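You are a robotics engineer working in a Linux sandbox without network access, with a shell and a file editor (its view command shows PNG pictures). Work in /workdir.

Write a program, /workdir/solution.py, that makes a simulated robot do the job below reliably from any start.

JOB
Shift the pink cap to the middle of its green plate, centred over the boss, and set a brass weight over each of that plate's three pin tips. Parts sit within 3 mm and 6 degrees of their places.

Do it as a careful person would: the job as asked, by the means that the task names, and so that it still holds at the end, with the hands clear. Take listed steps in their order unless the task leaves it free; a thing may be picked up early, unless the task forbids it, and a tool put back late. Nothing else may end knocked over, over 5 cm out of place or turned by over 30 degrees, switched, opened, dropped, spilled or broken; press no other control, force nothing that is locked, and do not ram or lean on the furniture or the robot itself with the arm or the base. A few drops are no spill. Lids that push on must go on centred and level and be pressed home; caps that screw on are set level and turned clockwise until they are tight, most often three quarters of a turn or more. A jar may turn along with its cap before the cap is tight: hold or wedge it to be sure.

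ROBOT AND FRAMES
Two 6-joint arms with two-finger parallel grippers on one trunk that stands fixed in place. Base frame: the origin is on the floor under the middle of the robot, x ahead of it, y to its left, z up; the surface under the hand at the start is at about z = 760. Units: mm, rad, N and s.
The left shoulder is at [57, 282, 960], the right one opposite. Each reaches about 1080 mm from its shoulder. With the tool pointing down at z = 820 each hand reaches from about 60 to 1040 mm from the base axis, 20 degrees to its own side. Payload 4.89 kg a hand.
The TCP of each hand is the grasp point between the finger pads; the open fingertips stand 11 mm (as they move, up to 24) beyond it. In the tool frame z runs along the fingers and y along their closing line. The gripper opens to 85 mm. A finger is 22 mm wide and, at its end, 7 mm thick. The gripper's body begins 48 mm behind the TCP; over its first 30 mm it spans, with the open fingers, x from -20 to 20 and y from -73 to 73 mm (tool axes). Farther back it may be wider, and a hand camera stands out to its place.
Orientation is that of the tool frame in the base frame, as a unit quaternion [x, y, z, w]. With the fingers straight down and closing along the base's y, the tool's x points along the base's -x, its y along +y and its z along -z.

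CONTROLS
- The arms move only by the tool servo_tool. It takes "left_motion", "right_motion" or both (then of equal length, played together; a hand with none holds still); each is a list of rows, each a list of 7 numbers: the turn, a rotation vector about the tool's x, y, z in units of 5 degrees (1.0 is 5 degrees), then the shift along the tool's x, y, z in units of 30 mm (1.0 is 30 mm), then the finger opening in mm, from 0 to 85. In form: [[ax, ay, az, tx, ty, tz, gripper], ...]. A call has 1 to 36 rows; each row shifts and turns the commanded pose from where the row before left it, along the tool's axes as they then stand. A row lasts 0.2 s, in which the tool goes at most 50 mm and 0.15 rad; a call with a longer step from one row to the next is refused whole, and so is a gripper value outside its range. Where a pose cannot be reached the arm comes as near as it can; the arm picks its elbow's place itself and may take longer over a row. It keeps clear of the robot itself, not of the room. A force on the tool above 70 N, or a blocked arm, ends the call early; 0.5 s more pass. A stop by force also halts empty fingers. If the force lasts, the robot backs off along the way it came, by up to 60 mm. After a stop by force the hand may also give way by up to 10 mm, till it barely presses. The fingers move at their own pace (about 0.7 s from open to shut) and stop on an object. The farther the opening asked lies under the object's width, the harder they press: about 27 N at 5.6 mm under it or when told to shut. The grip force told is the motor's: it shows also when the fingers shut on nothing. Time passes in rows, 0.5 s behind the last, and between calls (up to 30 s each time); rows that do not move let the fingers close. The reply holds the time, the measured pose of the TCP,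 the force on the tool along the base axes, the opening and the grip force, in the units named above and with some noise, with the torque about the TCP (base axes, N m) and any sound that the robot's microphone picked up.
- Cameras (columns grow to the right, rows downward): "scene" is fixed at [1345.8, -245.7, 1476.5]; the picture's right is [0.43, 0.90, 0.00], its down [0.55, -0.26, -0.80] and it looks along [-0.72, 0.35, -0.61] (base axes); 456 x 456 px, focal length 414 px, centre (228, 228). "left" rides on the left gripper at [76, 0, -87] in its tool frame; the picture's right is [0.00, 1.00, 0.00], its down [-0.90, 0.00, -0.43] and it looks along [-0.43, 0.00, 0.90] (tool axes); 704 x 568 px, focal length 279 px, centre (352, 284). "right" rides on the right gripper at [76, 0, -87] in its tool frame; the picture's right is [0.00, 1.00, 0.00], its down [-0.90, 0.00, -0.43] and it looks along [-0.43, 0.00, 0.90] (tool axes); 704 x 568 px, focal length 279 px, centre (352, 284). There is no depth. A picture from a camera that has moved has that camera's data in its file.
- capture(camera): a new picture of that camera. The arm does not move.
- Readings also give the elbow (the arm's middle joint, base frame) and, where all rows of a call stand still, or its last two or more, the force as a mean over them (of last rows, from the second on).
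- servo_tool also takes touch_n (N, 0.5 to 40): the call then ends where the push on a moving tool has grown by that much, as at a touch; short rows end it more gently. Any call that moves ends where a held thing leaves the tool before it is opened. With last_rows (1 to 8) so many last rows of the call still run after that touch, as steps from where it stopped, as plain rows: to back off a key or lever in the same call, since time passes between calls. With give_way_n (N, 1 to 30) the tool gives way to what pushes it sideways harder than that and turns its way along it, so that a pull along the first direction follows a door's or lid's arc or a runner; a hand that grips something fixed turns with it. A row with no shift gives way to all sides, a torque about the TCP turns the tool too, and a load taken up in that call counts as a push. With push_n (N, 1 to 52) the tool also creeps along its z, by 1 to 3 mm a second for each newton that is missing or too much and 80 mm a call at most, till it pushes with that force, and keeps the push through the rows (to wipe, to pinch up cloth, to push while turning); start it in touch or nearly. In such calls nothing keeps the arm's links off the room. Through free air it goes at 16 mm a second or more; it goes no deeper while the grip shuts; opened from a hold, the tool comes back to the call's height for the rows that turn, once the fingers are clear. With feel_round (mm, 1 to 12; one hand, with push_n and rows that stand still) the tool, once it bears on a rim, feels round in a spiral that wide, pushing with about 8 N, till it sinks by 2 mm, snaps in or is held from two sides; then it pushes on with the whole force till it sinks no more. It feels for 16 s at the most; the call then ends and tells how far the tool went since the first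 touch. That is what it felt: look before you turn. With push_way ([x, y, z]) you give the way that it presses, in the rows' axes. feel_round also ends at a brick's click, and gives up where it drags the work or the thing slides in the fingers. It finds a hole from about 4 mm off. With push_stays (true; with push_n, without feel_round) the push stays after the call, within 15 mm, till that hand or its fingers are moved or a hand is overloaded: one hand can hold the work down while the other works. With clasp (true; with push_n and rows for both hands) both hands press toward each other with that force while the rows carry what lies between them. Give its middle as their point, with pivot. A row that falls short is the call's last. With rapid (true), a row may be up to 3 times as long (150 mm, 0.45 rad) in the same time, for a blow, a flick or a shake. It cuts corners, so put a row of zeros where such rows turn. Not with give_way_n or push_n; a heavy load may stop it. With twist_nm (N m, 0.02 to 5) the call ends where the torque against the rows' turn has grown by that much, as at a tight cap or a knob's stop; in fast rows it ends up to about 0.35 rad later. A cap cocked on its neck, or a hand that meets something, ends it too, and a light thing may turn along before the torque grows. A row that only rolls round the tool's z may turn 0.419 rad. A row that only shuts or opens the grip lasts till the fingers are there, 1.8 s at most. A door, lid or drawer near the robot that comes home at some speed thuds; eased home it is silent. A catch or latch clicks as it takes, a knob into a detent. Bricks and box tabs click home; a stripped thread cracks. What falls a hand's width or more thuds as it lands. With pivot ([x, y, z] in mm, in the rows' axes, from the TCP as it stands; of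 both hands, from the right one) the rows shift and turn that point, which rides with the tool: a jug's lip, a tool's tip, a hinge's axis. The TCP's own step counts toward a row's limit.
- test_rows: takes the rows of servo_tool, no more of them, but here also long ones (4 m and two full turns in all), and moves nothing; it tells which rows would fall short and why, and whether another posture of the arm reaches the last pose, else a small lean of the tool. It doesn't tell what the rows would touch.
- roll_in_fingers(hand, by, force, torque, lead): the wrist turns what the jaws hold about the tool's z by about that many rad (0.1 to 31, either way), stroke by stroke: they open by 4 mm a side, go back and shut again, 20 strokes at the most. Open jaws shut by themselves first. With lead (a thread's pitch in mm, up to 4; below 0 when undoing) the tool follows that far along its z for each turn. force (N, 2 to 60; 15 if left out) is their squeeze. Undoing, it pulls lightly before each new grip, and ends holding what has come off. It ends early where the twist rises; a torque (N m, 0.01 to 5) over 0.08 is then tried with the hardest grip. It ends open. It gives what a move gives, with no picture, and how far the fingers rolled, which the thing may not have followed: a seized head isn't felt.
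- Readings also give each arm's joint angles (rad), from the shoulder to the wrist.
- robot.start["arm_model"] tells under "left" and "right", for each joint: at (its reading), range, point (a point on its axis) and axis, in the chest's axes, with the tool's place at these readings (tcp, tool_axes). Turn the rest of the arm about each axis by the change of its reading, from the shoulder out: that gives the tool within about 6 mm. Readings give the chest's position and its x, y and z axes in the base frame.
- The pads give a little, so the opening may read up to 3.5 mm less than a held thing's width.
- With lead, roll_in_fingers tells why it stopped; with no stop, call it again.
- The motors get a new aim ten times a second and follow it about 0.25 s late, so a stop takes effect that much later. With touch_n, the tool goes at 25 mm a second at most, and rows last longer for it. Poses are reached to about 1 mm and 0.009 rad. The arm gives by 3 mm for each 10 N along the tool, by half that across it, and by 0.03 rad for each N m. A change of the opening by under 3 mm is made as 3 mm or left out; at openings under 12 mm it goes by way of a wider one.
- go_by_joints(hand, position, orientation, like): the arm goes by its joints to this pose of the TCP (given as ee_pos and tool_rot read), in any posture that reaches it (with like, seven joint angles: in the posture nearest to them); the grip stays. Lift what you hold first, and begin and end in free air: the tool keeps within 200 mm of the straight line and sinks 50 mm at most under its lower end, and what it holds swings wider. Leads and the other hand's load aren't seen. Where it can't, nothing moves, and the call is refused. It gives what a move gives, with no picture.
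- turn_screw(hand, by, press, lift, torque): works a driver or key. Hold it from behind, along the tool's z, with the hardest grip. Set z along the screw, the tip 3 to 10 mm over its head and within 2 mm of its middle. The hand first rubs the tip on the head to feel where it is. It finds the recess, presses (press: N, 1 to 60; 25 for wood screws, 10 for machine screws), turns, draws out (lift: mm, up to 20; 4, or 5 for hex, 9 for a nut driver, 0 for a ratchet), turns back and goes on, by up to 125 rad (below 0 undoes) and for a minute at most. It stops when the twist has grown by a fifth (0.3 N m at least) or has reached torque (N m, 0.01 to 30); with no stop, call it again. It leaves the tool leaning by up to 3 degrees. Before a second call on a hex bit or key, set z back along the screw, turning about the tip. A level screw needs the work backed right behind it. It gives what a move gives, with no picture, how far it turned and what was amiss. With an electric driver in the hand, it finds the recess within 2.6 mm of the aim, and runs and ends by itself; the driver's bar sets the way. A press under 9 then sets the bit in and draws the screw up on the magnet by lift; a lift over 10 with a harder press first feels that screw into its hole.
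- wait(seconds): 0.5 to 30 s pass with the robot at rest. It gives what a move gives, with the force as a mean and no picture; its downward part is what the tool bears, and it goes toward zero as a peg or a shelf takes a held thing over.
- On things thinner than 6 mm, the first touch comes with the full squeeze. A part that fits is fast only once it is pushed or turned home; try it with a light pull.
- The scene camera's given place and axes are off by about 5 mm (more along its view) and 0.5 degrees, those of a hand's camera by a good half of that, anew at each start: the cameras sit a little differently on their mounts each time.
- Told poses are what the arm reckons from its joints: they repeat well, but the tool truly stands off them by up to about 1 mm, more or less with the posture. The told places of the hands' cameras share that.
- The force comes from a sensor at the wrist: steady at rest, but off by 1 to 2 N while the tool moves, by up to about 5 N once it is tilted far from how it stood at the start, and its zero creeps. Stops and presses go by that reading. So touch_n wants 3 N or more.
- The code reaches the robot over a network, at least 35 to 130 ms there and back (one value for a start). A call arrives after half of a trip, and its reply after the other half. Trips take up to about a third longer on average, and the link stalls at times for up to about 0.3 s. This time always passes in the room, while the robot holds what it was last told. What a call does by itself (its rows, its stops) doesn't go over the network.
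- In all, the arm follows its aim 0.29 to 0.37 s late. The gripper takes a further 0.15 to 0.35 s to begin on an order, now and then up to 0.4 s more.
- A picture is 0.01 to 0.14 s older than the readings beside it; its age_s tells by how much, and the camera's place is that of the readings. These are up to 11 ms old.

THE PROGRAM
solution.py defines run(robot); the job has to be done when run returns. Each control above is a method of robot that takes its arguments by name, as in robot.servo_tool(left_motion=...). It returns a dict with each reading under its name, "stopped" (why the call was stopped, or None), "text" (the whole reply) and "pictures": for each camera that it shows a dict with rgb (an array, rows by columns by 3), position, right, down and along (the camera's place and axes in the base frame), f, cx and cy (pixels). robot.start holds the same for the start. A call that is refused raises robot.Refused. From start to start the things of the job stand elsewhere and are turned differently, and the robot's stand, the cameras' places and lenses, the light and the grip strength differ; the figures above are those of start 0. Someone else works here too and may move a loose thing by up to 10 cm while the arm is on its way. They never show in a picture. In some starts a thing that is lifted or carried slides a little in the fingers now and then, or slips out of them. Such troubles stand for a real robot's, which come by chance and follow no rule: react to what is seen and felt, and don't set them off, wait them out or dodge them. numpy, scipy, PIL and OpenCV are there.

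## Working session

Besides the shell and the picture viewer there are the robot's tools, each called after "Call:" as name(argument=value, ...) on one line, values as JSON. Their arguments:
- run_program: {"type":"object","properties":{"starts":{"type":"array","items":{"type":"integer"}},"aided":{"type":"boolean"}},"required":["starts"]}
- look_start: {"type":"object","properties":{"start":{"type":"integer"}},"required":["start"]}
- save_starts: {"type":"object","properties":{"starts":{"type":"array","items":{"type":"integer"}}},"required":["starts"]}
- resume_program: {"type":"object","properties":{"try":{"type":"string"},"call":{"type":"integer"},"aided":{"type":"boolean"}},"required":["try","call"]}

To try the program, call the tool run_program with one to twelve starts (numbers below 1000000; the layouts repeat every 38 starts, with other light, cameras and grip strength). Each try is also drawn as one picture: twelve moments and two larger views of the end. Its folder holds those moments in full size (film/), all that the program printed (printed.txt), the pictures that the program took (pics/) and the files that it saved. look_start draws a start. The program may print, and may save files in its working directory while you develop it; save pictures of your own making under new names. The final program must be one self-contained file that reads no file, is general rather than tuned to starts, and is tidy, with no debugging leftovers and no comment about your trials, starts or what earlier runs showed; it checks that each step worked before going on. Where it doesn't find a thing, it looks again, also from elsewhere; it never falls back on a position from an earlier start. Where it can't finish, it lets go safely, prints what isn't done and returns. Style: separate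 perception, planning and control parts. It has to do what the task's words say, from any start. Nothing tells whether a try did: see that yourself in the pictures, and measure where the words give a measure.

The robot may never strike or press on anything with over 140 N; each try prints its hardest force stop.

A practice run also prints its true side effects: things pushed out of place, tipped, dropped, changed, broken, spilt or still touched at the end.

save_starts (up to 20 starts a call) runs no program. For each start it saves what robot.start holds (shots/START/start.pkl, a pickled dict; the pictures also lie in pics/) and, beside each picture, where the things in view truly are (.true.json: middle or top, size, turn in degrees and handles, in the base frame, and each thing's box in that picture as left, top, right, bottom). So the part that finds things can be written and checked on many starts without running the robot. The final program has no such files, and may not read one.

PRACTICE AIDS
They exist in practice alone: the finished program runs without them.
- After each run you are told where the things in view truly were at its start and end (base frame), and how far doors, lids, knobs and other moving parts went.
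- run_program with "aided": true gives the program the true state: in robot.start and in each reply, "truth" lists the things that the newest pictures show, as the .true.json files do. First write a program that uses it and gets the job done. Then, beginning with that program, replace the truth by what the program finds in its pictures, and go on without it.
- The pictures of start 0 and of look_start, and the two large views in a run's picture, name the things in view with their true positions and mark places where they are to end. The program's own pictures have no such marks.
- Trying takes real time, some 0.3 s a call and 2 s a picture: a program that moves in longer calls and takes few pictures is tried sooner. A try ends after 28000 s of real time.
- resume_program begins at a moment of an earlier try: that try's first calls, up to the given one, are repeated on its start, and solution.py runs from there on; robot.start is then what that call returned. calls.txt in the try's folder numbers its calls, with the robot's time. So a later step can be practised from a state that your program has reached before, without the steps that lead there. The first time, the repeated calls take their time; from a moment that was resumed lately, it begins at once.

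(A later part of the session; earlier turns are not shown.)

Call:
run_program(starts=[416,417,418,419,420,421,422,423,424,425,426,427])

```text
start 416: the program ran to its end; ended at 649 s after 217 calls; force stops 0; side effects: none; picture: runs/042_start416/film.png
truly, at the start (base frame, mm): pink cap middle [797.0, 42.0, 773.0], turned -1.0 degrees; brass weight middle [499.0, -102.0, 775.0], turned 113.0 degrees; brass weight middle [421.0, -58.0, 775.0], turned 108.0 degrees; brass weight middle [403.0, 24.0, 775.0], turned -86.0 degrees; batch card middle [565.0, 235.0, 760.0], its own corners [[507.0, 165.0, 760.0], [612.0, 158.0, 760.0], [623.0, 305.0, 760.0], [518.0, 312.0, 760.0]], 100% lying open; ink pad middle [565.0, 395.0, 768.0], turned -90.0 degrees; sponge middle [560.0, -320.0, 776.0]; hex key middle [550.0, 65.0, 762.0], turned -65.0 degrees; rubber stamp middle [585.0, 510.0, 799.0], turned -85.0 degrees; blank left-hand green plate middle [773.0, -111.0, 767.0], turned -88.0 degrees
truly, at the end (base frame, mm): pink cap middle [882.0, 224.0, 815.0], turned 132.0 degrees; brass weight middle [767.0, 131.0, 817.0], turned 140.0 degrees; brass weight middle [979.0, 131.0, 817.0], turned 137.0 degrees; brass weight middle [979.0, 248.0, 817.0], turned -56.0 degrees; scrap tin middle [535.0, -685.0, 785.0], turned -90.0 degrees; mixing stick middle [633.0, -700.0, 831.0], turned -90.0 degrees; rubber stamp middle [585.0, 510.0, 799.0], turned -85.0 degrees; sample cup middle [610.0, -510.0, 793.0], turned -90.0 degrees; sample cup middle [650.0, -595.0, 793.0], turned -90.0 degrees; stick pot middle [650.0, -700.0, 797.0], turned -90.0 degrees; ink pad middle [565.0, 395.0, 768.0], turned -90.0 degrees
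truly, parts that move: short fixture drawer slides from 0 (shut) to 420 (open) mm: 0 at the start, 0 to 0 on the way, 0 at the end; bench scale tare button slides from 0 (shut) to 2 (open) mm: -0 at the start, -0 to -0 on the way, -0 at the end
Trouble: the cap is no longer where it was seen.
Trouble: the cap is no longer where it was seen.
Trouble: the cap is no longer where it was seen.
Trouble: the cap is no longer where it was seen.
Trouble: the cap is no longer where it was seen.
Trouble: the cap is no longer where it was seen.
Trouble: the cap is no longer where it was seen.
Done: the cap and the three weights are in place.

start 417: the program ran to its end; ended at 373 s after 151 calls; force stops 0; side effects: none; picture: runs/042_start417/film.png
truly, at the start (base frame, mm): pink cap middle [813.0, -5.0, 773.0], turned -50.0 degrees; brass weight middle [557.0, -99.0, 775.0], turned 61.0 degrees; brass weight middle [530.0, -192.0, 775.0], turned 9.0 degrees; brass weight middle [470.0, -114.0, 775.0], turned -42.0 degrees; sponge middle [560.0, -370.0, 776.0]; batch card middle [565.0, 185.0, 760.0], its own corners [[508.0, 115.0, 760.0], [612.0, 107.0, 760.0], [623.0, 255.0, 760.0], [518.0, 262.0, 760.0]], 100% lying open; hex key middle [550.0, 15.0, 762.0], turned -65.0 degrees; ink pad middle [565.0, 345.0, 768.0], turned -90.0 degrees; bench scale tare button middle [701.0, -496.0, 779.0], slid to -0.0 (shut 0.0, open 2.0); sample cup middle [610.0, -560.0, 793.0], turned -90.0 degrees; blank left-hand green plate middle [773.0, -161.0, 767.0], turned -88.0 degrees; bench scale middle [800.0, -425.0, 769.0], turned -90.0 degrees; rubber stamp middle [585.0, 460.0, 799.0], turned -85.0 degrees; glue pump middle [867.0, -615.0, 934.0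], slid to -0.0 (shut 0.0, open 13.0); sample cup middle [650.0, -645.0, 793.0], turned -90.0 degrees; glued left-hand green plate middle [917.0, 176.0, 805.0], turned -90.0 degrees
truly, at the end (base frame, mm): pink cap middle [881.0, 173.0, 815.0], turned -116.0 degrees; brass weight middle [979.0, 198.0, 817.0], turned 88.0 degrees; brass weight middle [767.0, 81.0, 817.0], turned 35.0 degrees; brass weight middle [978.0, 80.0, 817.0], turned 3.0 degrees; scrap tin middle [535.0, -735.0, 785.0], turned -90.0 degrees; sample cup middle [610.0, -560.0, 793.0], turned -90.0 degrees; mixing stick middle [633.0, -750.0, 831.0], turned -90.0 degrees; rubber stamp middle [585.0, 460.0, 799.0], turned -85.0 degrees; sample cup middle [650.0, -645.0, 793.0], turned -90.0 degrees; stick pot middle [650.0, -750.0, 797.0], turned -90.0 degrees
truly, parts that move: bench scale tare button slides from 0 (shut) to 2 (open) mm: -0 at the start, -0 to -0 on the way, -0 at the end; glue pump slides from 0 (shut) to 13 (open) mm: -0 at the start, -0 to -0 on the way, -0 at the end; short fixture drawer slides from 0 (shut) to 420 (open) mm: 0 at the start, 0 to 0 on the way, 0 at the end
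Done: the cap and the three weights are in place.

start 418: the program ran to its end; ended at 353 s after 161 calls; force stops 0; side effects: none; picture: runs/042_start418/film.png
truly, at the start (base frame, mm): pink cap middle [881.0, 155.0, 817.0], turned -122.0 degrees; brass weight middle [495.0, -73.0, 775.0], turned 57.0 degrees; brass weight middle [646.0, -151.0, 775.0], turned -170.0 degrees; brass weight middle [559.0, 4.0, 775.0], turned 143.0 degrees; ink pad middle [665.0, 395.0, 768.0], turned -90.0 degrees; rubber stamp middle [685.0, 510.0, 799.0], turned -85.0 degrees; sponge middle [660.0, -320.0, 776.0]; batch card middle [665.0, 235.0, 760.0], its own corners [[608.0, 165.0, 760.0], [712.0, 157.0, 760.0], [723.0, 305.0, 760.0], [618.0, 312.0, 760.0]], 100% lying open; sample cup middle [710.0, -510.0, 793.0], turned -90.0 degrees; bench scale tare button middle [801.0, -446.0, 779.0], slid to -0.0 (shut 0.0, open 2.0); bench scale middle [900.0, -375.0, 769.0], turned -90.0 degrees; sample cup middle [750.0, -595.0, 793.0], turned -90.0 degrees; blank left-hand green plate middle [873.0, -111.0, 767.0], turned -88.0 degrees; hex key middle [650.0, 65.0, 762.0], turned -65.0 degrees; glued left-hand green plate middle [1017.0, 226.0, 805.0], turned -90.0 degrees
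truly, at the end (base frame, mm): pink cap middle [982.0, 224.0, 815.0], turned -113.0 degrees; brass weight middle [1079.0, 248.0, 817.0], turned 97.0 degrees; brass weight middle [867.0, 131.0, 817.0], turned -108.0 degrees; brass weight middle [1078.0, 131.0, 817.0], turned 162.0 degrees; scrap tin middle [635.0, -685.0, 785.0], turned -90.0 degrees
truly, parts that move: bench scale tare button slides from 0 (shut) to 2 (open) mm: -0 at the start, -0 to -0 on the way, -0 at the end; short fixture drawer slides from 0 (shut) to 420 (open) mm: 0 at the start, 0 to 0.1 on the way, 0 at the end
Trouble: stopped in row 8 (left hand): the held thing left the tool.
Trouble: stopped in row 6 (left hand): the held thing left the tool.
Trouble: stopped in row 7 (left hand): the held thing left the tool.
Done: the cap and the three weights are in place.

start 419: the program ran to its end; ended at 346 s after 154 calls; force stops 0; side effects: none; picture: runs/042_start419/film.png
truly, at the start (base frame, mm): pink cap middle [789.0, 224.0, 817.0], turned -162.0 degrees; brass weight middle [523.0, -94.0, 775.0], turned -66.0 degrees; brass weight middle [497.0, 29.0, 775.0], turned -144.0 degrees; brass weight middle [548.0, -27.0, 775.0], turned -146.0 degrees; sponge middle [560.0, -270.0, 776.0]; batch card middle [565.0, 285.0, 760.0], its own corners [[508.0, 215.0, 760.0], [612.0, 207.0, 760.0], [623.0, 355.0, 760.0], [518.0, 362.0, 760.0]], 100% lying open; ink pad middle [565.0, 445.0, 768.0], turned -90.0 degrees; glued left-hand green plate middle [917.0, 276.0, 805.0], turned -90.0 degrees; rubber stamp middle [585.0, 560.0, 799.0], turned -85.0 degrees; short fixture drawer middle [891.0, 405.0, 750.0], slid to 0.0 (shut 0.0, open 420.0); blank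 left-hand green plate middle [773.0, -61.0, 767.0], turned -88.0 degrees; bench scale tare button middle [701.0, -396.0, 779.0], slid to -0.0 (shut 0.0, open 2.0); sample cup middle [610.0, -460.0, 793.0], turned -90.0 degrees; hex key middle [550.0, 115.0, 762.0], turned -65.0 degrees; bench scale middle [800.0, -325.0, 769.0], turned -90.0 degrees
truly, at the end (base frame, mm): pink cap middle [882.0, 272.0, 815.0], turned -137.0 degrees; brass weight middle [767.0, 180.0, 817.0], turned -31.0 degrees; brass weight middle [979.0, 181.0, 817.0], turned -117.0 degrees; brass weight middle [978.0, 297.0, 817.0], turned 88.0 degrees; scrap tin middle [535.0, -635.0, 785.0], turned -90.0 degrees; mixing stick middle [633.0, -650.0, 831.0], turned -90.0 degrees; ink pad middle [565.0, 445.0, 768.0], turned -90.0 degrees; stick pot middle [650.0, -650.0, 797.0], turned -90.0 degrees; sample cup middle [610.0, -460.0, 793.0], turned -90.0 degrees; sample cup middle [650.0, -545.0, 793.0], turned -90.0 degrees
truly, parts that move: short fixture drawer slides from 0 (shut) to 420 (open) mm: 0 at the start, 0 to 0 on the way, 0 at the end; bench scale tare button slides from 0 (shut) to 2 (open) mm: -0 at the start, -0 to -0 on the way, -0 at the end
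Trouble: stopped in row 10 (left hand): the held thing left the tool.
Trouble: stopped in row 6 (left hand): the held thing left the tool.
Trouble: stopped in row 8 (left hand): the held thing left the tool.
Done: the cap and the three weights are in place.

start 420: the program ran to its end; ended at 365 s after 159 calls; force stops 0; side effects: none; picture: runs/042_start420/film.png
truly, at the start (base frame, mm): pink cap middle [872.0, 162.0, 817.0], turned -11.0 degrees; brass weight middle [632.0, -104.0, 775.0], turned 151.0 degrees; brass weight middle [573.0, -212.0, 775.0], turned -113.0 degrees; brass weight middle [653.0, -205.0, 775.0], turned -23.0 degrees; sponge middle [660.0, -370.0, 776.0]; batch card middle [665.0, 185.0, 760.0], its own corners [[608.0, 115.0, 760.0], [712.0, 107.0, 760.0], [723.0, 255.0, 760.0], [618.0, 262.0, 760.0]], 100% lying open; ink pad middle [665.0, 345.0, 768.0], turned -90.0 degrees; bench scale tare button middle [801.0, -496.0, 779.0], slid to -0.0 (shut 0.0, open 2.0); blank left-hand green plate middle [873.0, -161.0, 767.0], turned -88.0 degrees; sample cup middle [710.0, -560.0, 793.0], turned -90.0 degrees; rubber stamp middle [685.0, 460.0, 799.0], turned -85.0 degrees; bench scale middle [900.0, -425.0, 769.0], turned -90.0 degrees; hex key middle [650.0, 15.0, 762.0], turned -65.0 degrees
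truly, at the end (base frame, mm): pink cap middle [983.0, 173.0, 815.0], turned -36.0 degrees; brass weight middle [1078.0, 81.0, 817.0], turned -170.0 degrees; brass weight middle [1078.0, 197.0, 817.0], turned -122.0 degrees; brass weight middle [866.0, 81.0, 817.0], turned 2.0 degrees; scrap tin middle [635.0, -735.0, 785.0], turned -90.0 degrees
truly, parts that move: bench scale tare button slides from 0 (shut) to 2 (open) mm: -0 at the start, -0 to -0 on the way, -0 at the end; short fixture drawer slides from 0 (shut) to 420 (open) mm: 0 at the start, 0 to 0.1 on the way, 0.1 at the end
Trouble: stopped in row 10 (left hand): the held thing left the tool.
Trouble: stopped in row 25 (left hand): the held thing left the tool.
Done: the cap and the three weights are in place.

start 421: the program ran to its end; ended at 254 s after 115 calls; force stops 0; side effects: none; picture: runs/042_start421/film.png
truly, at the start (base frame, mm): pink cap middle [828.0, 228.0, 817.0], turned -92.0 degrees; brass weight middle [568.0, -80.0, 775.0], turned 177.0 degrees; brass weight middle [566.0, -16.0, 775.0], turned 122.0 degrees; brass weight middle [559.0, -128.0, 775.0], turned -115.0 degrees; sponge middle [610.0, -270.0, 776.0]; blank left-hand green plate middle [823.0, -61.0, 767.0], turned -88.0 degrees; hex key middle [600.0, 115.0, 762.0], turned -65.0 degrees; bench scale tare button middle [751.0, -396.0, 779.0], slid to -0.0 (shut 0.0, open 2.0); bench scale middle [850.0, -325.0, 769.0], turned -90.0 degrees; batch card middle [615.0, 285.0, 760.0], its own corners [[558.0, 215.0, 760.0], [662.0, 207.0, 760.0], [673.0, 355.0, 760.0], [568.0, 362.0, 760.0]], 100% lying open; sample cup middle [660.0, -460.0, 793.0], turned -90.0 degrees; ink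 pad middle [615.0, 445.0, 768.0], turned -90.0 degrees
truly, at the end (base frame, mm): pink cap middle [931.0, 273.0, 815.0], turned -78.0 degrees; brass weight middle [1029.0, 298.0, 817.0], turned -143.0 degrees; brass weight middle [818.0, 181.0, 817.0], turned 145.0 degrees; brass weight middle [1028.0, 181.0, 817.0], turned -73.0 degrees; scrap tin middle [585.0, -635.0, 785.0], turned -90.0 degrees; mixing stick middle [683.0, -650.0, 831.0], turned -90.0 degrees; ink pad middle [615.0, 445.0, 768.0], turned -90.0 degrees
truly, parts that move: bench scale tare button slides from 0 (shut) to 2 (open) mm: -0 at the start, -0 to -0 on the way, -0 at the end; short fixture drawer slides from 0 (shut) to 420 (open) mm: 0 at the start, 0 to 0.1 on the way, 0 at the end
Done: the cap and the three weights are in place.

start 422: the program ran to its end; ended at 392 s after 150 calls; force stops 0; side effects: none; picture: runs/042_start422/film.png
truly, at the start (base frame, mm): pink cap middle [921.0, 164.0, 817.0], turned 55.0 degrees; brass weight middle [690.0, -122.0, 775.0], turned -71.0 degrees; brass weight middle [634.0, -124.0, 775.0], turned -59.0 degrees; brass weight middle [584.0, -67.0, 775.0], turned -69.0 degrees; rubber stamp middle [735.0, 410.0, 799.0], turned -85.0 degrees; sponge middle [710.0, -420.0, 776.0]; ink pad middle [715.0, 295.0, 768.0], turned -90.0 degrees; batch card middle [715.0, 135.0, 760.0], its own corners [[658.0, 65.0, 760.0], [762.0, 57.0, 760.0], [773.0, 205.0, 760.0], [668.0, 212.0, 760.0]], 100% lying open; sample cup middle [760.0, -610.0, 793.0], turned -90.0 degrees; hex key middle [700.0, -35.0, 762.0], turned -65.0 degrees; blank left-hand green plate middle [923.0, -211.0, 767.0], turned -88.0 degrees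; bench scale middle [950.0, -475.0, 769.0], turned -90.0 degrees
truly, at the end (base frame, mm): pink cap middle [1031.0, 123.0, 815.0], turned 55.0 degrees; brass weight middle [1128.0, 30.0, 817.0], turned 7.0 degrees; brass weight middle [917.0, 31.0, 817.0], turned -40.0 degrees; brass weight middle [1128.0, 147.0, 817.0], turned 53.0 degrees
truly, parts that move: short fixture drawer slides from 0 (shut) to 420 (open) mm: 0 at the start, 0 to 158.7 on the way, 0 at the end
Done: the cap and the three weights are in place.

start 423: the program ran to its end; ended at 248 s after 109 calls; force stops 0; side effects: none; picture: runs/042_start423/film.png
truly, at the start (base frame, mm): pink cap middle [821.0, 133.0, 817.0], turned 167.0 degrees; brass weight middle [570.0, -230.0, 775.0], turned 162.0 degrees; brass weight middle [453.0, -263.0, 775.0], turned -114.0 degrees; brass weight middle [527.0, -278.0, 775.0], turned -121.0 degrees; sponge middle [610.0, -420.0, 776.0]; bench scale tare button middle [751.0, -546.0, 779.0], slid to -0.0 (shut 0.0, open 2.0); blank left-hand green plate middle [823.0, -211.0, 767.0], turned -88.0 degrees; sample cup middle [660.0, -610.0, 793.0], turned -90.0 degrees; batch card middle [615.0, 135.0, 760.0], its own corners [[558.0, 65.0, 760.0], [662.0, 57.0, 760.0], [673.0, 205.0, 760.0], [568.0, 212.0, 760.0]], 100% lying open; bench scale middle [850.0, -475.0, 769.0], turned -90.0 degrees; ink pad middle [615.0, 295.0, 768.0], turned -90.0 degrees; hex key middle [600.0, -35.0, 762.0], turned -65.0 degrees; rubber stamp middle [635.0, 410.0, 799.0], turned -85.0 degrees; sample cup middle [700.0, -695.0, 793.0], turned -90.0 degrees
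truly, at the end (base frame, mm): pink cap middle [931.0, 124.0, 815.0], turned 170.0 degrees; brass weight middle [1028.0, 31.0, 817.0], turned -153.0 degrees; brass weight middle [1028.0, 148.0, 817.0], turned -82.0 degrees; brass weight middle [816.0, 31.0, 817.0], turned -91.0 degrees; scrap tin middle [585.0, -785.0, 785.0], turned -90.0 degrees; sample cup middle [660.0, -610.0, 793.0], turned -90.0 degrees
truly, parts that move: bench scale tare button slides from 0 (shut) to 2 (open) mm: -0 at the start, -0 to -0 on the way, -0 at the end; short fixture drawer slides from 0 (shut) to 420 (open) mm: 0 at the start, 0 to 0.3 on the way, 0.2 at the end
Done: the cap and the three weights are in place.

start 424: the program ran to its end; ended at 250 s after 116 calls; force stops 0; side effects: none; picture: runs/042_start424/film.png
truly, at the start (base frame, mm): pink cap middle [778.0, 48.0, 817.0], turned 55.0 degrees; brass weight middle [558.0, -188.0, 775.0], turned -96.0 degrees; brass weight middle [505.0, -236.0, 775.0], turned -147.0 degrees; brass weight middle [443.0, -244.0, 775.0], turned -154.0 degrees; batch card middle [565.0, 85.0, 760.0], its own corners [[507.0, 15.0, 760.0], [612.0, 8.0, 760.0], [623.0, 155.0, 760.0], [518.0, 162.0, 760.0]], 100% lying open; ink pad middle [565.0, 245.0, 768.0], turned -90.0 degrees; sponge middle [560.0, -470.0, 776.0]; rubber stamp middle [585.0, 360.0, 799.0], turned -85.0 degrees; hex key middle [550.0, -85.0, 762.0], turned -65.0 degrees; sample cup middle [610.0, -660.0, 793.0], turned -90.0 degrees; bench scale tare button middle [701.0, -596.0, 779.0], slid to -0.0 (shut 0.0, open 2.0); bench scale middle [800.0, -525.0, 769.0], turned -90.0 degrees
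truly, at the end (base frame, mm): pink cap middle [881.0, 74.0, 815.0], turned 58.0 degrees; brass weight middle [978.0, -19.0, 817.0], turned -64.0 degrees; brass weight middle [978.0, 98.0, 817.0], turned -117.0 degrees; brass weight middle [766.0, -19.0, 817.0], turned -127.0 degrees; sample cup middle [610.0, -660.0, 793.0], turned -90.0 degrees; sponge middle [560.0, -470.0, 776.0]; scrap tin middle [535.0, -835.0, 785.0], turned -90.0 degrees; sample cup middle [650.0, -745.0, 793.0], turned -90.0 degrees
truly, parts that move: bench scale tare button slides from 0 (shut) to 2 (open) mm: -0 at the start, -0 to -0 on the way, -0 at the end; short fixture drawer slides from 0 (shut) to 420 (open) mm: 0 at the start, 0 to 0 on the way, 0 at the end
Trouble: the weight is no longer where it was seen.
Done: the cap and the three weights are in place.

start 425: the program ran to its end; ended at 230 s after 107 calls; force stops 0; side effects: none; picture: runs/042_start425/film.png
truly, at the start (base frame, mm): pink cap middle [852.0, 55.0, 816.0], turned 148.0 degrees; brass weight middle [487.0, -134.0, 775.0], turned 112.0 degrees; brass weight middle [665.0, -57.0, 775.0], turned 57.0 degrees; brass weight middle [448.0, -241.0, 775.0], turned 143.0 degrees; batch card middle [565.0, 135.0, 760.0], its own corners [[508.0, 65.0, 760.0], [612.0, 57.0, 760.0], [623.0, 205.0, 760.0], [518.0, 212.0, 760.0]], 100% lying open; ink pad middle [565.0, 295.0, 768.0], turned -90.0 degrees; blank left-hand green plate middle [773.0, -211.0, 767.0], turned -88.0 degrees; sponge middle [560.0, -420.0, 776.0]; rubber stamp middle [585.0, 410.0, 799.0], turned -85.0 degrees; hex key middle [550.0, -35.0, 762.0], turned -65.0 degrees
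truly, at the end (base frame, mm): pink cap middle [882.0, 125.0, 815.0], turned 154.0 degrees; brass weight middle [979.0, 148.0, 817.0], turned 142.0 degrees; brass weight middle [767.0, 30.0, 817.0], turned 84.0 degrees; brass weight middle [979.0, 31.0, 817.0], turned -170.0 degrees; sample cup middle [610.0, -610.0, 793.0], turned -90.0 degrees; scrap tin middle [535.0, -785.0, 785.0], turned -90.0 degrees; sponge middle [560.0, -420.0, 776.0]; sample cup middle [650.0, -695.0, 793.0], turned -90.0 degrees; rubber stamp middle [585.0, 410.0, 799.0], turned -85.0 degrees
truly, parts that move: short fixture drawer slides from 0 (shut) to 420 (open) mm: 0 at the start, 0 to 0 on the way, 0 at the end; bench scale tare button slides from 0 (shut) to 2 (open) mm: -0 at the start, -0 to -0 on the way, -0 at the end
Done: the cap and the three weights are in place.

start 426: the program ran to its end; ended at 294 s after 127 calls; force stops 0; side effects: none; picture: runs/042_start426/film.png
truly, at the start (base frame, mm): pink cap middle [861.0, 49.0, 816.0], turned -171.0 degrees; brass weight middle [546.0, -261.0, 775.0], turned 123.0 degrees; brass weight middle [630.0, -387.0, 775.0], turned 83.0 degrees; brass weight middle [666.0, -284.0, 775.0], turned 53.0 degrees; sponge middle [660.0, -470.0, 776.0]; batch card middle [665.0, 85.0, 760.0], its own corners [[607.0, 15.0, 760.0], [712.0, 7.0, 760.0], [723.0, 155.0, 760.0], [618.0, 162.0, 760.0]], 100% lying open; ink pad middle [665.0, 245.0, 768.0], turned -90.0 degrees; hex key middle [650.0, -85.0, 762.0], turned -65.0 degrees; blank left-hand green plate middle [873.0, -261.0, 767.0], turned -88.0 degrees; sample cup middle [710.0, -660.0, 793.0], turned -90.0 degrees; rubber stamp middle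 [685.0, 360.0, 799.0], turned -85.0 degrees; bench scale middle [900.0, -525.0, 769.0], turned -90.0 degrees
truly, at the end (base frame, mm): pink cap middle [981.0, 74.0, 815.0], turned -170.0 degrees; brass weight middle [1078.0, 98.0, 817.0], turned 177.0 degrees; brass weight middle [867.0, -19.0, 817.0], turned 110.0 degrees; brass weight middle [1078.0, -20.0, 817.0], turned 41.0 degrees
truly, parts that move: short fixture drawer slides from 0 (shut) to 420 (open) mm: 0 at the start, 0 to 0 on the way, 0 at the end; bench scale tare button slides from 0 (shut) to 2 (open) mm: -0 at the start, -0 to -0 on the way, -0 at the end
Trouble: stopped in row 8 (right hand): the held thing left the tool.
Done: the cap and the three weights are in place.

start 427: the program ran to its end; ended at 246 s after 111 calls; force stops 0; side effects: none; picture: runs/042_start427/film.png
truly, at the start (base frame, mm): pink cap middle [783.0, 151.0, 817.0], turned 152.0 degrees; brass weight middle [549.0, -195.0, 775.0], turned -47.0 degrees; brass weight middle [540.0, -108.0, 775.0], turned 149.0 degrees; brass weight middle [430.0, -72.0, 775.0], turned 168.0 degrees; blank left-hand green plate middle [773.0, -161.0, 767.0], turned -88.0 degrees; sponge middle [560.0, -370.0, 776.0]; ink pad middle [565.0, 345.0, 768.0], turned -90.0 degrees; hex key middle [550.0, 15.0, 762.0], turned -65.0 degrees; rubber stamp middle [585.0, 460.0, 799.0], turned -85.0 degrees; batch card middle [565.0, 185.0, 760.0], its own corners [[508.0, 115.0, 760.0], [612.0, 107.0, 760.0], [623.0, 255.0, 760.0], [518.0, 262.0, 760.0]], 100% lying open; bench scale middle [800.0, -425.0, 769.0], turned -90.0 degrees; bench scale tare button middle [701.0, -496.0, 779.0], slid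 to -0.0 (shut 0.0, open 2.0); glued left-hand green plate middle [917.0, 176.0, 805.0], turned -90.0 degrees; sample cup middle [610.0, -560.0, 793.0], turned -90.0 degrees
truly, at the end (base frame, mm): pink cap middle [882.0, 175.0, 815.0], turned 155.0 degrees; brass weight middle [767.0, 81.0, 817.0], turned -23.0 degrees; brass weight middle [978.0, 81.0, 817.0], turned -179.0 degrees; brass weight middle [978.0, 197.0, 817.0], turned -159.0 degrees; scrap tin middle [535.0, -735.0, 785.0], turned -90.0 degrees; sample cup middle [610.0, -560.0, 793.0], turned -90.0 degrees; mixing stick middle [633.0, -750.0, 831.0], turned -90.0 degrees; sample cup middle [650.0, -645.0, 793.0], turned -90.0 degrees; stick pot middle [650.0, -750.0, 797.0], turned -90.0 degrees; sponge middle [560.0, -370.0, 776.0]
truly, parts that move: bench scale tare button slides from 0 (shut) to 2 (open) mm: -0 at the start, -0 to -0 on the way, -0 at the end; short fixture drawer slides from 0 (shut) to 420 (open) mm: 0 at the start, 0 to 0 on the way, 0 at the end
Done: the cap and the three weights are in place.
```

```bash
cd /workdir && cmp solution.py dev/clean_v9.py && wc solution.py && ls runs | tail -15 && cat runs/042_start416/printed.txt
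```

```text
 1511  8937 76451 solution.py
039_start415
040_start405
041_start405
042_start416
042_start417
042_start418
042_start419
042_start420
042_start421
042_start422
042_start423
042_start424
042_start425
042_start426
042_start427
Trouble: the cap is no longer where it was seen.
Trouble: the cap is no longer where it was seen.
Trouble: the cap is no longer where it was seen.
Trouble: the cap is no longer where it was seen.
Trouble: the cap is no longer where it was seen.
Trouble: the cap is no longer where it was seen.
Trouble: the cap is no longer where it was seen.
Done: the cap and the three weights are in place.
```

```bash
cd /workdir && cat src/e_job.py
```

```text
# ======================================================================================
# The job
# ======================================================================================

Goal = namedtuple("Goal", "name part place")

GOALS = [Goal("the cap over the boss", CAP, (0.0, 0.0, 0.0)),
         Goal("a weight over the far corner pin", WEIGHT, tuple(Plate.PINS[0])),
         Goal("a weight over the pin of the far side", WEIGHT, tuple(Plate.PINS[1])),
         Goal("a weight over the near corner pin", WEIGHT, tuple(Plate.PINS[2]))]


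class Job:
    """Looks, plans and acts in turn until every goal is seen to be met."""

    ROUNDS, MOST_DETOURS, MOST_BLOCKS = 60, 14, 3
    LOOKOUTS = [(560, -50), (850, 150), (560, 300), (820, -200), (520, -350), (950, 350), (400, 400)]

    def __init__(self, robot):
        self.robot = robot
        self.hands = {side: Hand(robot, side) for side in ("left", "right")}
        self.cameras = {"scene": Camera(), **{side: hand.camera for side, hand in self.hands.items()}}
        self.hand, self.calibrated, self.plate = None, set(), None
        self.arms = [hand.arm for hand in self.hands.values()]
        self.planners = {part: Planner(part, self.arms) for part in (CAP, WEIGHT)}
        views = [View(picture, self.cameras[name]) for name, picture in robot.start["pictures"].items()]
        self.clues = {part: part.places(views) for part in (CAP, WEIGHT)}
        self.open_goals, self.unchecked = list(GOALS), None
        self.attempts, self.dead_ends, self.detours = Counter(), Counter(), 0
        self.allowance = {goal: np.zeros(3) for goal in GOALS}  # aims off, against a miss that was seen
        self.obstacles = []

    def do(self):
        for place in self.clues[CAP][:1] + 2 * self.LOOKOUTS:
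            with reporting():
                self.find_plate(place)
                break
        for _ in range(self.ROUNDS if self.plate else 0):
            goals = [goal for goal in self.open_goals if self.dead_ends[goal] < 2]
            with reporting():
                if sum(len(arm.barred) for arm in self.arms) > self.MOST_BLOCKS:
                    return
                elif self.unchecked:
                    self.audit()
                elif not goals:
                    return
                elif not self.advance(goals[0]):
                    self.dead_ends[goals[0]] += 1

    def finish(self):
        """Shuts the drawer, takes the hands clear and tells what is left undone."""
        if self.plate:
            with reporting():
                self.set_drawer(0.0)
        for hand in self.hands.values():
            with reporting():
                hand.travel(hand.arm.parked)
        undone = [goal.name for goal in self.open_goals]
        undone += [f"checking {self.unchecked.name}"] if self.unchecked else []
        undone += ["shutting the drawer"] if self.plate and self.plate.pull else []
        print(f"Not done: {'; '.join(undone)}." if undone else "Done: the cap and the three weights are in place.")

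    # ---- Looking ---------------------------------------------------------------------

    def use(self, hand):
        """Makes this the working hand; the other one gets out of its way."""
        if hand is not self.hand:
            other = next(other for other in self.hands.values() if other is not hand)
            other.travel(other.arm.parked)
            self.hand = hand
        if self.plate and hand not in self.calibrated:
            self.calibrate(self.plate, spread=1.0, turn=0.2 * DEG)
            self.calibrated.add(hand)

    def views_of(self, place, *outlooks):
        """Pictures of a place, one for each outlook, by a hand that can take them, from another side if need be."""
        hands = sorted(self.hands.values(), key=lambda hand: hand is not self.hand)
        for hand, further in product(hands, np.multiply((0, 60, 120, 180), DEG)):
            turned = [outlook._replace(turn=outlook.turn + further) for outlook in outlooks]
            tools = [self.viewpoint(hand, place, outlook) for outlook in turned]
            if all(tools):
                self.use(hand)
                return [hand.look_from(tool) for tool in tools]
        return []

    def viewpoint(self, hand, place, outlook):
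        """A tool pose over the work area from which to see a place clear of the fingers, or None."""
        tools = hand.arm.viewpoints(hand.mount, place, outlook)
        for tool in map(Surroundings(self.plate).kept_in, tools) if self.plate else tools:
            if hand.arm.allows(hand.arm.posture(tool), spare=20.0) and not Gripper.hides(tool @ hand.mount, place):
                return tool
        return None

    def overview(self, place):
        return self.views_of(np.r_[place[:2], BENCH_Z], Outlook(height=1000.0))

    def survey(self, place):
        """Wide views of a place: from a hand high above it and from the fixed camera."""
        views = self.overview(place)
        return views + [View(self.robot.capture(camera="scene")["pictures"]["scene"], self.cameras["scene"])]

    def sight_plate(self, place):
        """The rough pose of the glued plate, if it is round about a place."""
        for view in self.overview(place):
            plate = Plate.search(view, place)
            if plate:
                return Pose(np.r_[plate.pose.p[:2], Plate.HEIGHT], plate.pose.R)
        raise Trouble("the glued plate is not to be seen from here")

    def find_plate(self, place):
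        pose = self.calibrate(Plate(self.sight_plate(place)), spread=8.0, turn=3 * DEG)
        if pose is None:
            raise Trouble("the plate does not look the same from all sides")
        self.plate, self.calibrated = Plate(pose), {self.hand}

    def calibrate(self, plate, spread, turn):
        """Finds how the working hand's camera sits, from views of the plate at several turns and leans.

        Gives the plate's pose as these views have it, or None if they don't agree.
        """
        hand = self.hand
        tools = [self.viewpoint(hand, plate.pose.p, Outlook(turn=aside * DEG, lean=lean * DEG))
                 for aside, lean in ((30, 50), (30, 15), (100, 10), (165, -15))]
        views = [hand.look_from(tool) for tool in tools if tool]
        if views:
            pose, agreeing = plate.fit(views, spread, turn, calibrate=hand.camera)
            log("calibrated", hand.side, len(views), pose.p, agreeing, hand.camera.correction.p)
            if agreeing >= 80 * len(views):
                return pose
        hand.camera.correction = Pose()
        return None

    def target(self, goal):
        return self.plate.pose @ Pose(goal.place + UP * goal.part.half_height)

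    def settled(self):
        """The parts that are in their places, as (part, pose)."""
        return [(goal.part, self.target(goal)) for goal in GOALS if goal not in self.open_goals]

    def loose(self, part, places):
        """Those of the places that lie in the work area and are not taken by a settled part."""
        taken = [pose.p for kind, pose in self.settled() if kind is part]
        return [place for place in filter(Surroundings(self.plate).in_work_area, places)
                if is_new(place, taken, part.radius)]

    def note(self, part, places):
        """Makes these the first clues to where such parts are."""
        self.clues[part] = places + [clue for clue in self.clues[part] if is_new(clue, places)]

    def inspect(self, part, place, known):
        """Looks closely at a place. Gives the pose of a part there that isn't known yet, or None, and the views."""
        views = self.views_of(place, Outlook(aside=120.0), Outlook(aside=-120.0))
        for third_look in False, True:
            if third_look:
                views += self.views_of(place, Outlook(lean=5 * DEG, turn=60 * DEG))
            nearby = [other for other in self.loose(part, part.places(views))
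                      if apart(other, place) < 150 and is_new(other, known, part.radius)]
            for other in sorted(nearby, key=lambda other: apart(other, place))[:3]:
                sighting = part.identify(views, other)
                log("inspect", part.name, place, other, sighting.pose.p, sighting.pose.axis, sighting.score)
                if sighting.score > 0.66:
                    return sighting.pose, views
            if not nearby:
                break
        return None, views

    def find(self, part):
        """Yields the loose parts of this kind, each with the views that show it. It looks all over if need be."""
        looked_at, found = [], []
        for lookout in [None] + self.LOOKOUTS:
            if lookout:
                self.note(part, self.loose(part, part.places(self.survey(lookout)))[:4])
            for place in self.loose(part, self.clues[part])[:5]:
                if is_new(place, looked_at + found):
                    pose, views = self.inspect(part, place, found)
                    looked_at.append(place)
                    if pose:
                        found.append(pose.p)
                        yield pose, views

    def audit(self):
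        """Looks at the plate and notes which goals are met, the newest one with most care."""
        self.set_drawer(0.0)
        newest = self.unchecked
        place = (self.target(newest).p + self.plate.pose.p) / 2
        views = self.views_of(place, Outlook(aside=110.0, height=910.0), Outlook(aside=-110.0, height=910.0))
        met = []
        for goal in (goal for goal in GOALS if goal not in self.open_goals):
            target, miss = self.target(goal).p, self.miss(goal, views)
            fresh_cap = goal is newest and goal.part is CAP
            tolerance = 1.7 if fresh_cap and self.attempts[goal] < 3 else 2.8
            if norm(miss) > tolerance:
                miss = self.miss(goal, self.views_of(target, Outlook(aside=70.0), Outlook(aside=-70.0, lean=15 * DEG)))
            if norm(miss) <= tolerance:
                met.append(goal)
            else:
                self.note(goal.part, [target])
                if fresh_cap and norm(miss) < 5:
                    self.allowance[goal] -= 0.8 * miss
        self.open_goals, self.unchecked = [goal for goal in GOALS if goal not in met], None

    def miss(self, goal, views):
        """The level shift from the goal's place to where the views show its part; endless if they don't."""
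        if views:
            target = self.plate.seen_in(*views) @ self.plate.pose.inverse() @ self.target(goal)
            sighting = goal.part.fit_resting(views, target)
            log("audit", goal.name, sighting.pose.p - target.p, sighting.score)
            if sighting.score > 0.5:
                return (sighting.pose.p - target.p) * [1, 1, 0]
        return np.full(3, np.inf)

    def neighbours(self, part, source, views):
        """The parts other than the one at the source, settled or shown by the views, the nearest first."""
        others = [(kind, pose) for kind, pose in self.settled() if apart(pose.p, source.p) > 5]
        for kind in CAP, WEIGHT:
            count = sum(goal.part is kind for goal in self.open_goals)
            for place in self.loose(kind, kind.places(views))[:2 * count]:
                if kind is not part or apart(place, source.p) > 2 * part.radius - 4:
                    sighting = kind.identify(views, place)
                    log("neighbour", kind.name, place, apart(place, source.p), sighting.pose.p, sighting.score)
                    if sighting.score > 0.55 and (kind is not part or apart(sighting.pose.p, source.p) > part.radius):
                        others.append((kind, sighting.pose))
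        return sorted(others, key=lambda other: apart(other[1].p, source.p))

    # ---- Acting ----------------------------------------------------------------------

    def set_drawer(self, pull):
        """Slides the drawer until the plate is seen to stand so far out."""
        slides = 0
        while abs(self.plate.pull - pull) > (5.0 if pull else 0.0):
            slides += 1
            if slides > 3:
                raise Trouble("the drawer does not slide")
            self.use(self.hands["left"])
            with reporting():
                self.plate = self.plate.pulled(Drawer.slide(self.hand, self.plate, pull))
            seen = self.plate.pull + self.plate.pose.local(self.sight_plate(self.plate.pose.p).p)[1]
            log("drawer seen", self.plate.pull, seen)
            self.plate = self.plate.pulled(seen if seen > 3.0 else 0.0)

    def in_reach(self, goal, pull):
        """Whether a hand could bring the goal's part from the bench to its place with the drawer so far out."""
        plate = self.plate.pulled(pull)
        shift = plate.pose.p - self.plate.pose.p
        surroundings = Surroundings(plate, [(part, pose.shifted(shift)) for part, pose in self.settled()])
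        source = goal.part.resting(plate.shut.place(REST_SPOTS[0]), UP, BENCH_Z)
        return self.planners[goal.part].reaches(source, self.target(goal).shifted(shift), surroundings)

    def bring_in_reach(self, goal):
        """Leaves the drawer shut if that will do, or else pulls it out. Tells whether the goal is then in reach."""
        for pull in DRAWER_PULLS:
            if self.in_reach(goal, pull):
                self.set_drawer(pull)
                if self.in_reach(goal, self.plate.pull):
                    return True
        return False

    def bare_spots(self, part, source):
        """Looks for bare bench, where the part lies and in front of the plate."""
        spots = list(self.plate.shut.place(REST_SPOTS))
        middle = np.mean(spots, axis=0)
        if abs(part.foot(source) - BENCH_Z) < 3:
            spots.insert(0, np.r_[source.p[:2], BENCH_Z])
        for turn in 15, 90:
            views = self.views_of(middle, Outlook(height=1090.0, lean=5 * DEG, turn=turn * DEG))
            bare = [spot for spot in spots if any(is_bare(view, spot, part, source) for view in views)]
            log("bare", len(bare))
            if bare:
                return bare[:5]
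        return []

    def set_aside(self, part, source, others):
        """Moves a part to a bare spot, more upright if it can. Tells whether there was such a move."""
        if self.detours >= self.MOST_DETOURS:
            return False
        surroundings = Surroundings(self.plate, others, self.obstacles, self.bare_spots(part, source))
        move = self.planners[part].detour(source, surroundings)
        if move:
            self.open_goals = [goal for goal in GOALS
                               if goal in self.open_goals or apart(self.target(goal).p, source.p) < 5]
            self.carry_out(move)
            self.detours += 1
            self.note(part, [move.target.p])
        return bool(move)

    def make_room(self, part, source, others):
        """Moves a neighbour that may be in the fingers' way. Tells whether there was such a move."""
        return any(self.set_aside(*other, [(part, source)] + [rest for rest in others if rest is not other])
                   for other in others if apart(other[1].p, source.p) < part.radius + other[0].radius + 45)

    def advance(self, goal):
        """One move to the goal, or one that makes it easier. Tells whether there was one."""
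        part, stuck = goal.part, []
        self.arms.sort(key=lambda arm: arm is not self.hand.arm)
        if not self.bring_in_reach(goal):
            print(f"No hand reaches far enough to set {goal.name}.")
            return False
        for source, views in self.find(part):
            others = self.neighbours(part, source, views)
            if any(apart(pose.p, source.p) < part.radius and kind.foot(pose) > source.p[2] for kind, pose in others):
                return self.make_room(part, source, others)  # something lies on it
            surroundings = Surroundings(self.plate, others, self.obstacles)
            move = self.planners[part].direct(source, self.target(goal).shifted(self.allowance[goal]), surroundings)
            if move:
                self.carry_out(move, self.plate)
                self.open_goals.remove(goal)
                self.attempts[goal] += 1
                self.dead_ends.clear()
                self.unchecked = goal
                return True
            if self.set_aside(part, source, others):
                return True
            stuck.append((source, others))
            if apart(source.p, self.target(goal).p) < 2 * part.radius + 10:
                break  # it leaves no room there for another one
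        if any(self.make_room(part, source, others) for source, others in stuck):
            return True
        print(f"There is no {part.name} that can be taken.")
        self.obstacles = []
        return False

    def carry_out(self, move, plate=None):
        log("move", move.arm.side, move.cost, move.target.p, move.target.axis, "pick", move.pick.p, move.pick.axis, move.pick.R[:, 0], "put", move.put.axis, move.put.R[:, 0])
        part = move.part
        self.use(self.hands[move.arm.side])
        self.clues[part] = [clue for clue in self.clues[part] if is_new(clue, [move.source.p])]
        carry = Carry(self.hand, move)
        try:
            carry.pick()
            carry.put(plate)
        except TROUBLES:
            self.note(part, [move.source.p])
            self.obstacles += carry.obstacles
            carry.give_up()
            if carry.seen:  # dropped or set down, it lies about under the hand
                self.note(part, [np.r_[self.hand.pose.p[:2], move.source.p[2]]])
            if carry.blocked:
                self.note(WEIGHT, [move.target.p])
            raise


def run(robot):
    job = Job(robot)
    try:
        job.do()
    finally:
        job.finish()
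```

```bash
cd /workdir && cat src/d_control.py
```

```text
# ======================================================================================
# Control
# ======================================================================================

class Hand:
    """Drives one arm and its gripper, and takes its pictures."""

    ROWS_PER_CALL = 36

    def __init__(self, robot, side):
        self.robot, self.side = robot, side
        self.arm, self.camera = Arm(robot.start, side), Camera()
        self.readings, self.opening = robot.start, 85.0
        self.aim = self.pose
        self.mount = self.aim.inverse() @ View(robot.start["pictures"][side], self.camera).told

    def reading(self, name):
        return self.readings[f"{self.side}_{name}"]

    @property
    def pose(self):
        return Pose(self.reading("ee_pos"), Rotation.from_quat(self.reading("tool_rot")).as_matrix())

    def look(self):
        return View(self.robot.capture(camera=self.side)["pictures"][self.side], self.camera)

    def look_from(self, tool):
        self.travel(tool)
        return self.look()

    def _play(self, poses, **options):
        """Sends the tool through the poses. Tells why it was stopped, or None."""
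        for first in range(0, len(poses), self.ROWS_PER_CALL):
            rows, aim = [], self.aim
            for pose in map(self.arm.within_reach, poses[first:first + self.ROWS_PER_CALL]):
                step, aim = aim.step_to(pose), pose
                rows.append([*np.r_[step[3:] / (5 * DEG), step[:3] / 30].tolist(), self.opening])
            try:
                self.readings = self.robot.servo_tool(**{f"{self.side}_motion": rows}, **options)
            except self.robot.Refused as refusal:
                raise Trouble(f"a move was refused: {refusal}") from refusal
            self.aim = self.pose if self.readings["stopped"] else aim
            if self.readings["stopped"]:
                return self.readings["stopped"]
        return None

    def _way(self, start, goal, stride):
        """Poses from start to goal, at most a stride apart, easing in and out."""
        path = self.arm.path(start, goal)
        samples = [path(share) for share in np.linspace(0, 1, 13)]
        steps = np.array([a.step_to(b) for a, b in zip(samples, samples[1:])])
        rows = 12 * max(np.linalg.norm(steps[:, :3], axis=1).max() / stride,
                        np.linalg.norm(steps[:, 3:], axis=1).max() / 0.13)
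        count = int(rows) + (4 if rows > 2 else 1)
        speeds = np.minimum(np.minimum(np.arange(count) + 1, count - np.arange(count)), 3 if rows > 2 else 1)
        return [path(share) for share in np.cumsum(speeds) / speeds.sum()]

    def move(self, *goals, stride=42.0):
        """Goes through free air by way of the goals, comes to rest and checks that it arrived."""
        poses = [pose for a, b in zip((self.aim, *goals), goals) for pose in self._way(a, b, stride)]
        tolerance = 6.0 + 0.01 * norm(goals[-1].p - self.aim.p)  # rows are relative, so errors grow on the way
        stopped = self._play(poses + poses[-1:] * 2)
        miss = self.aim.step_to(self.pose)
        miss = max(norm(miss[:3]), 100 * norm(miss[3:]))
        if miss > tolerance or "leant on" in self.readings["text"]:
            back = poses[:-5:-1]
            self._play(back + back[-1:] * 2)
            stopped = f"the {self.side} hand did not get where it was sent"
        if miss > 2.0:
            self.aim = self.pose
        if stopped:
            if "held thing" not in stopped:
                self.arm.barred.append(self.arm.posture(goals[-1]).wrist)
            raise Trouble(stopped.split(";")[0])

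    def travel(self, goal):
        """Goes to the goal above everything that stands on the bench."""
        def lifted(pose):
            return [pose.at_height(CRUISE_Z)] if pose.p[2] < CRUISE_Z - 1 else []

        self.move(*lifted(self.aim), *lifted(goal), goal)

    def feel(self, goal, stride, force):
        """Creeps toward the goal until the tool meets that force. Tells whether it did."""
        count = int(norm(goal.p - self.aim.p) / stride) + 1
        path = self.arm.path(self.aim, goal)
        return self._play([path((i + 1) / count) for i in range(count)], touch_n=force) is not None

    def feel_round(self, force, width):
        """Bears down and circles till the tool sinks or is held from two sides."""
        self._play([self.aim] * 4, push_n=force, push_way=(-UP @ self.aim.R).tolist(), feel_round=width)
        self.aim = self.pose

    def set_opening(self, opening):
        self.opening = float(opening)
        self._play([self.aim] * 4)

    def holds(self, part):
        return self.opening < 2 * part.radius and abs(self.reading("opening") - 2 * part.radius + 1) < 4


class Carry:
    """Carries out one planned move: takes the part, watches it in the fingers and sets it down."""

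    TOUCH_N = 4.5
    HOVER = 20.0
    SLACK_TO_CIRCLE = 15.0  # an outstretched arm has no room to feel round for a pin; it just lowers again

    def __init__(self, hand, move):
        self.hand, self.move, self.part = hand, move, move.part
        self.seen, self.obstacles, self.blocked = None, [], False

    @property
    def held(self):
        """The part's pose in the tool frame."""
        return self.hand.mount @ self.seen

    def pick(self):
        hand, part, pick = self.hand, self.part, self.move.pick
        closing = pick.R[:, 1]
        rise = unit(UP - closing * closing[2])
        hand.opening = part.opening
        hand.travel(pick.shifted(rise * 45))
        view = hand.look()
        if part.fills(view, self.move.source) < 0.8:
            raise Trouble(f"the {part.name} is no longer where it was seen")
        source = part.follow(view, self.move.source, 1.5, 0.3)
        pick = pick.shifted((source.p - self.move.source.p) * [1, 1, 0])
        if hand.feel(pick, stride=5.0, force=8.0):
            if norm(hand.pose.p - pick.p) > 4:
                self.obstacles = list(hand.pose.place(Gripper.fingertips(part.opening)))
                raise Trouble(f"the fingers met something on their way down to the {part.name}")
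            hand.move(hand.aim.shifted(UP * 1.5))
        hand.set_opening(2 * part.radius - 8)
        if not hand.holds(part):
            raise Trouble(f"the fingers did not shut on the {part.name}")
        view = hand.look()
        pose = part.follow(view, hand.pose @ self._between_pads(hand.pose.inverse() @ source), 1.5, 0.4)
        self.seen = view.told.inverse() @ pose
        log("pick", part.name, source.p - self.move.source.p, "held", self.held.p, "planned", (pick.inverse() @ self.move.source).p, hand.reading("opening"), hand.reading("finger_force"))
        if part.fills(view, pose) < 0.6:
            raise Trouble(f"the {part.name} does not sit in the fingers as planned")
        hand.move(hand.aim.shifted(rise * 30), stride=15.0)

    @staticmethod
    def _between_pads(held):
        """Shut fingers centre a part and set its axis along their pads."""
        flat = np.array([1.0, 0.0, 1.0])
        z, y = unit(held.axis * flat), np.array([0.0, 1.0, 0.0])
        return Pose(held.p * flat, np.column_stack([cross(y, z), y, z]))

    def watch(self):
        """Takes a picture and follows the part, which may have slid. Gives the view and the pose."""
        view = self.hand.look()
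        guess = view.told @ self.seen
        pose = self.part.follow(view, guess, 0.9, 2.5)
        log("slid", pose.p - guess.p, angle(pose.axis, guess.axis) / DEG)
        self.seen = view.told.inverse() @ pose
        return view, pose

    def put(self, plate=None):
        """Sets the part down at its target, which is taken relative to the plate if one is given."""
        hand, part, target = self.hand, self.part, self.move.target
        hover = aligned(self.move.put, self.held, target).shifted(UP * self.HOVER)
        hand.move(*self.move.way, stride=24.0)
        hand.move(hover.at_height(hand.aim.p[2]))
        self.blocked = hand.feel(hover, stride=5.0, force=8.0) and hand.holds(part)
        if self.blocked:
            raise Trouble(f"something stands where the {part.name} is to go")
        for _ in range(3):
            if not hand.holds(part):
                raise Trouble(f"the {part.name} slipped out of the fingers")
            hand.move(hand.aim.at_height(hover.p[2]), hover, stride=10.0)
            view, pose = self.watch()
            if plate:
                target = plate.seen_in(view) @ plate.pose.inverse() @ self.move.target
            if self._lower(pose, target, over_pin=plate and part is WEIGHT):
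                return self.release()
            hover = aligned(self.move.put, self.held, target).shifted(UP * self.HOVER)
        raise Trouble(f"the {part.name} does not come to rest at its place")

    def _lower(self, pose, target, over_pin):
        """Lowers the part from its pose till it bears. Tells whether it then rests at the target."""
        hand = self.hand
        tool, held = aligned(hand.aim, hand.aim.inverse() @ pose, target), hand.pose.inverse() @ pose
        hand.move(tool.at_height(hand.aim.p[2]), stride=10.0)
        bears = hand.feel(tool.shifted(UP * -11), stride=1.2, force=self.TOUCH_N)
        log("put", self.part.name, bears, (hand.pose @ held).p - target.p, "slack", hand.arm.posture(tool).slack)
        sits_high = bears and hand.holds(self.part) and (hand.pose @ held).p[2] > target.p[2] + 1.2
        if over_pin and sits_high:
            if hand.arm.posture(tool).slack > self.SLACK_TO_CIRCLE:
                hand.feel_round(force=9.0, width=4.0)
            log("round", (hand.pose @ held).p - target.p, hand.readings["stopped"])
            bears = hand.feel(hand.aim.shifted(UP * -10), stride=1.2, force=self.TOUCH_N)
            log("round2", bears, (hand.pose @ held).p - target.p, hand.reading("contact_force"))
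        miss = (hand.pose @ held).p - target.p
        slide = max(miss[2] - Plate.PIN_HEIGHT - 1.0, 0.0)  # what a pin under the part can't account for
        self.seen = self.seen.shifted(-UP * slide @ (hand.pose @ hand.mount).R)
        return bears and hand.holds(self.part) and norm(miss[:2]) < 4.5 and miss[2] < (3.0 if over_pin else 7.0)

    def release(self):
        self.hand.set_opening(self.part.opening)
        self.hand.move(self.hand.aim.shifted(UP * 40), stride=12.0)

    def give_up(self):
        """Takes a part that is still held back to where it came from, and lets go."""
        hand, pick = self.hand, self.move.pick
        if self.seen and hand.holds(self.part) and apart(hand.aim.p, pick.p) > 8:
            with reporting():
                hand.travel(pick.shifted(UP * 25))
        if self.seen and hand.holds(self.part):
            hand.feel(hand.aim.shifted(UP * (pick.p[2] - 10 - hand.aim.p[2])), stride=2.0, force=self.TOUCH_N)
        self.release()


class Drawer:
    """Slides the drawer by the block that sticks out from under the plate's near corner."""

    GRASP = leaning((-120.7, 133.2, 5.7), 90 * DEG, 35 * DEG)
    BLOCK_WIDTH, OPENING, GIVE, MOST_FORCE = 10.0, 36.0, 2.5, 30.0

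    @classmethod
    def slide(cls, hand, plate, pull):
        """Brings the drawer so far out, or home if the pull is zero. Gives the pull that the hand felt."""
        grasp = plate.pose @ cls.GRASP
        hand.opening = cls.OPENING
        hand.travel(grasp.shifted(UP * 45))
        try:
            if hand.feel(grasp, stride=5.0, force=8.0):
                raise Trouble("the fingers met something on their way down to the drawer")
            hand.set_opening(0.0)
            if abs(hand.reading("opening") - cls.BLOCK_WIDTH) > 3:
                raise Trouble("the fingers did not shut on the drawer's block")
            beyond = plate.pulled(pull + np.sign(pull - plate.pull) * cls.GIVE)
            hand.feel(beyond.pose @ cls.GRASP, stride=4.0, force=cls.MOST_FORCE)
            log("drawer", pull, hand.pose.p - grasp.p, hand.readings["stopped"], hand.reading("contact_force"))
            return plate.pull + (hand.pose.p - grasp.p) @ plate.pose.R[:, 1]
        finally:
            hand.set_opening(cls.OPENING)
            hand.move(hand.aim.shifted(UP * 40), stride=12.0)
```

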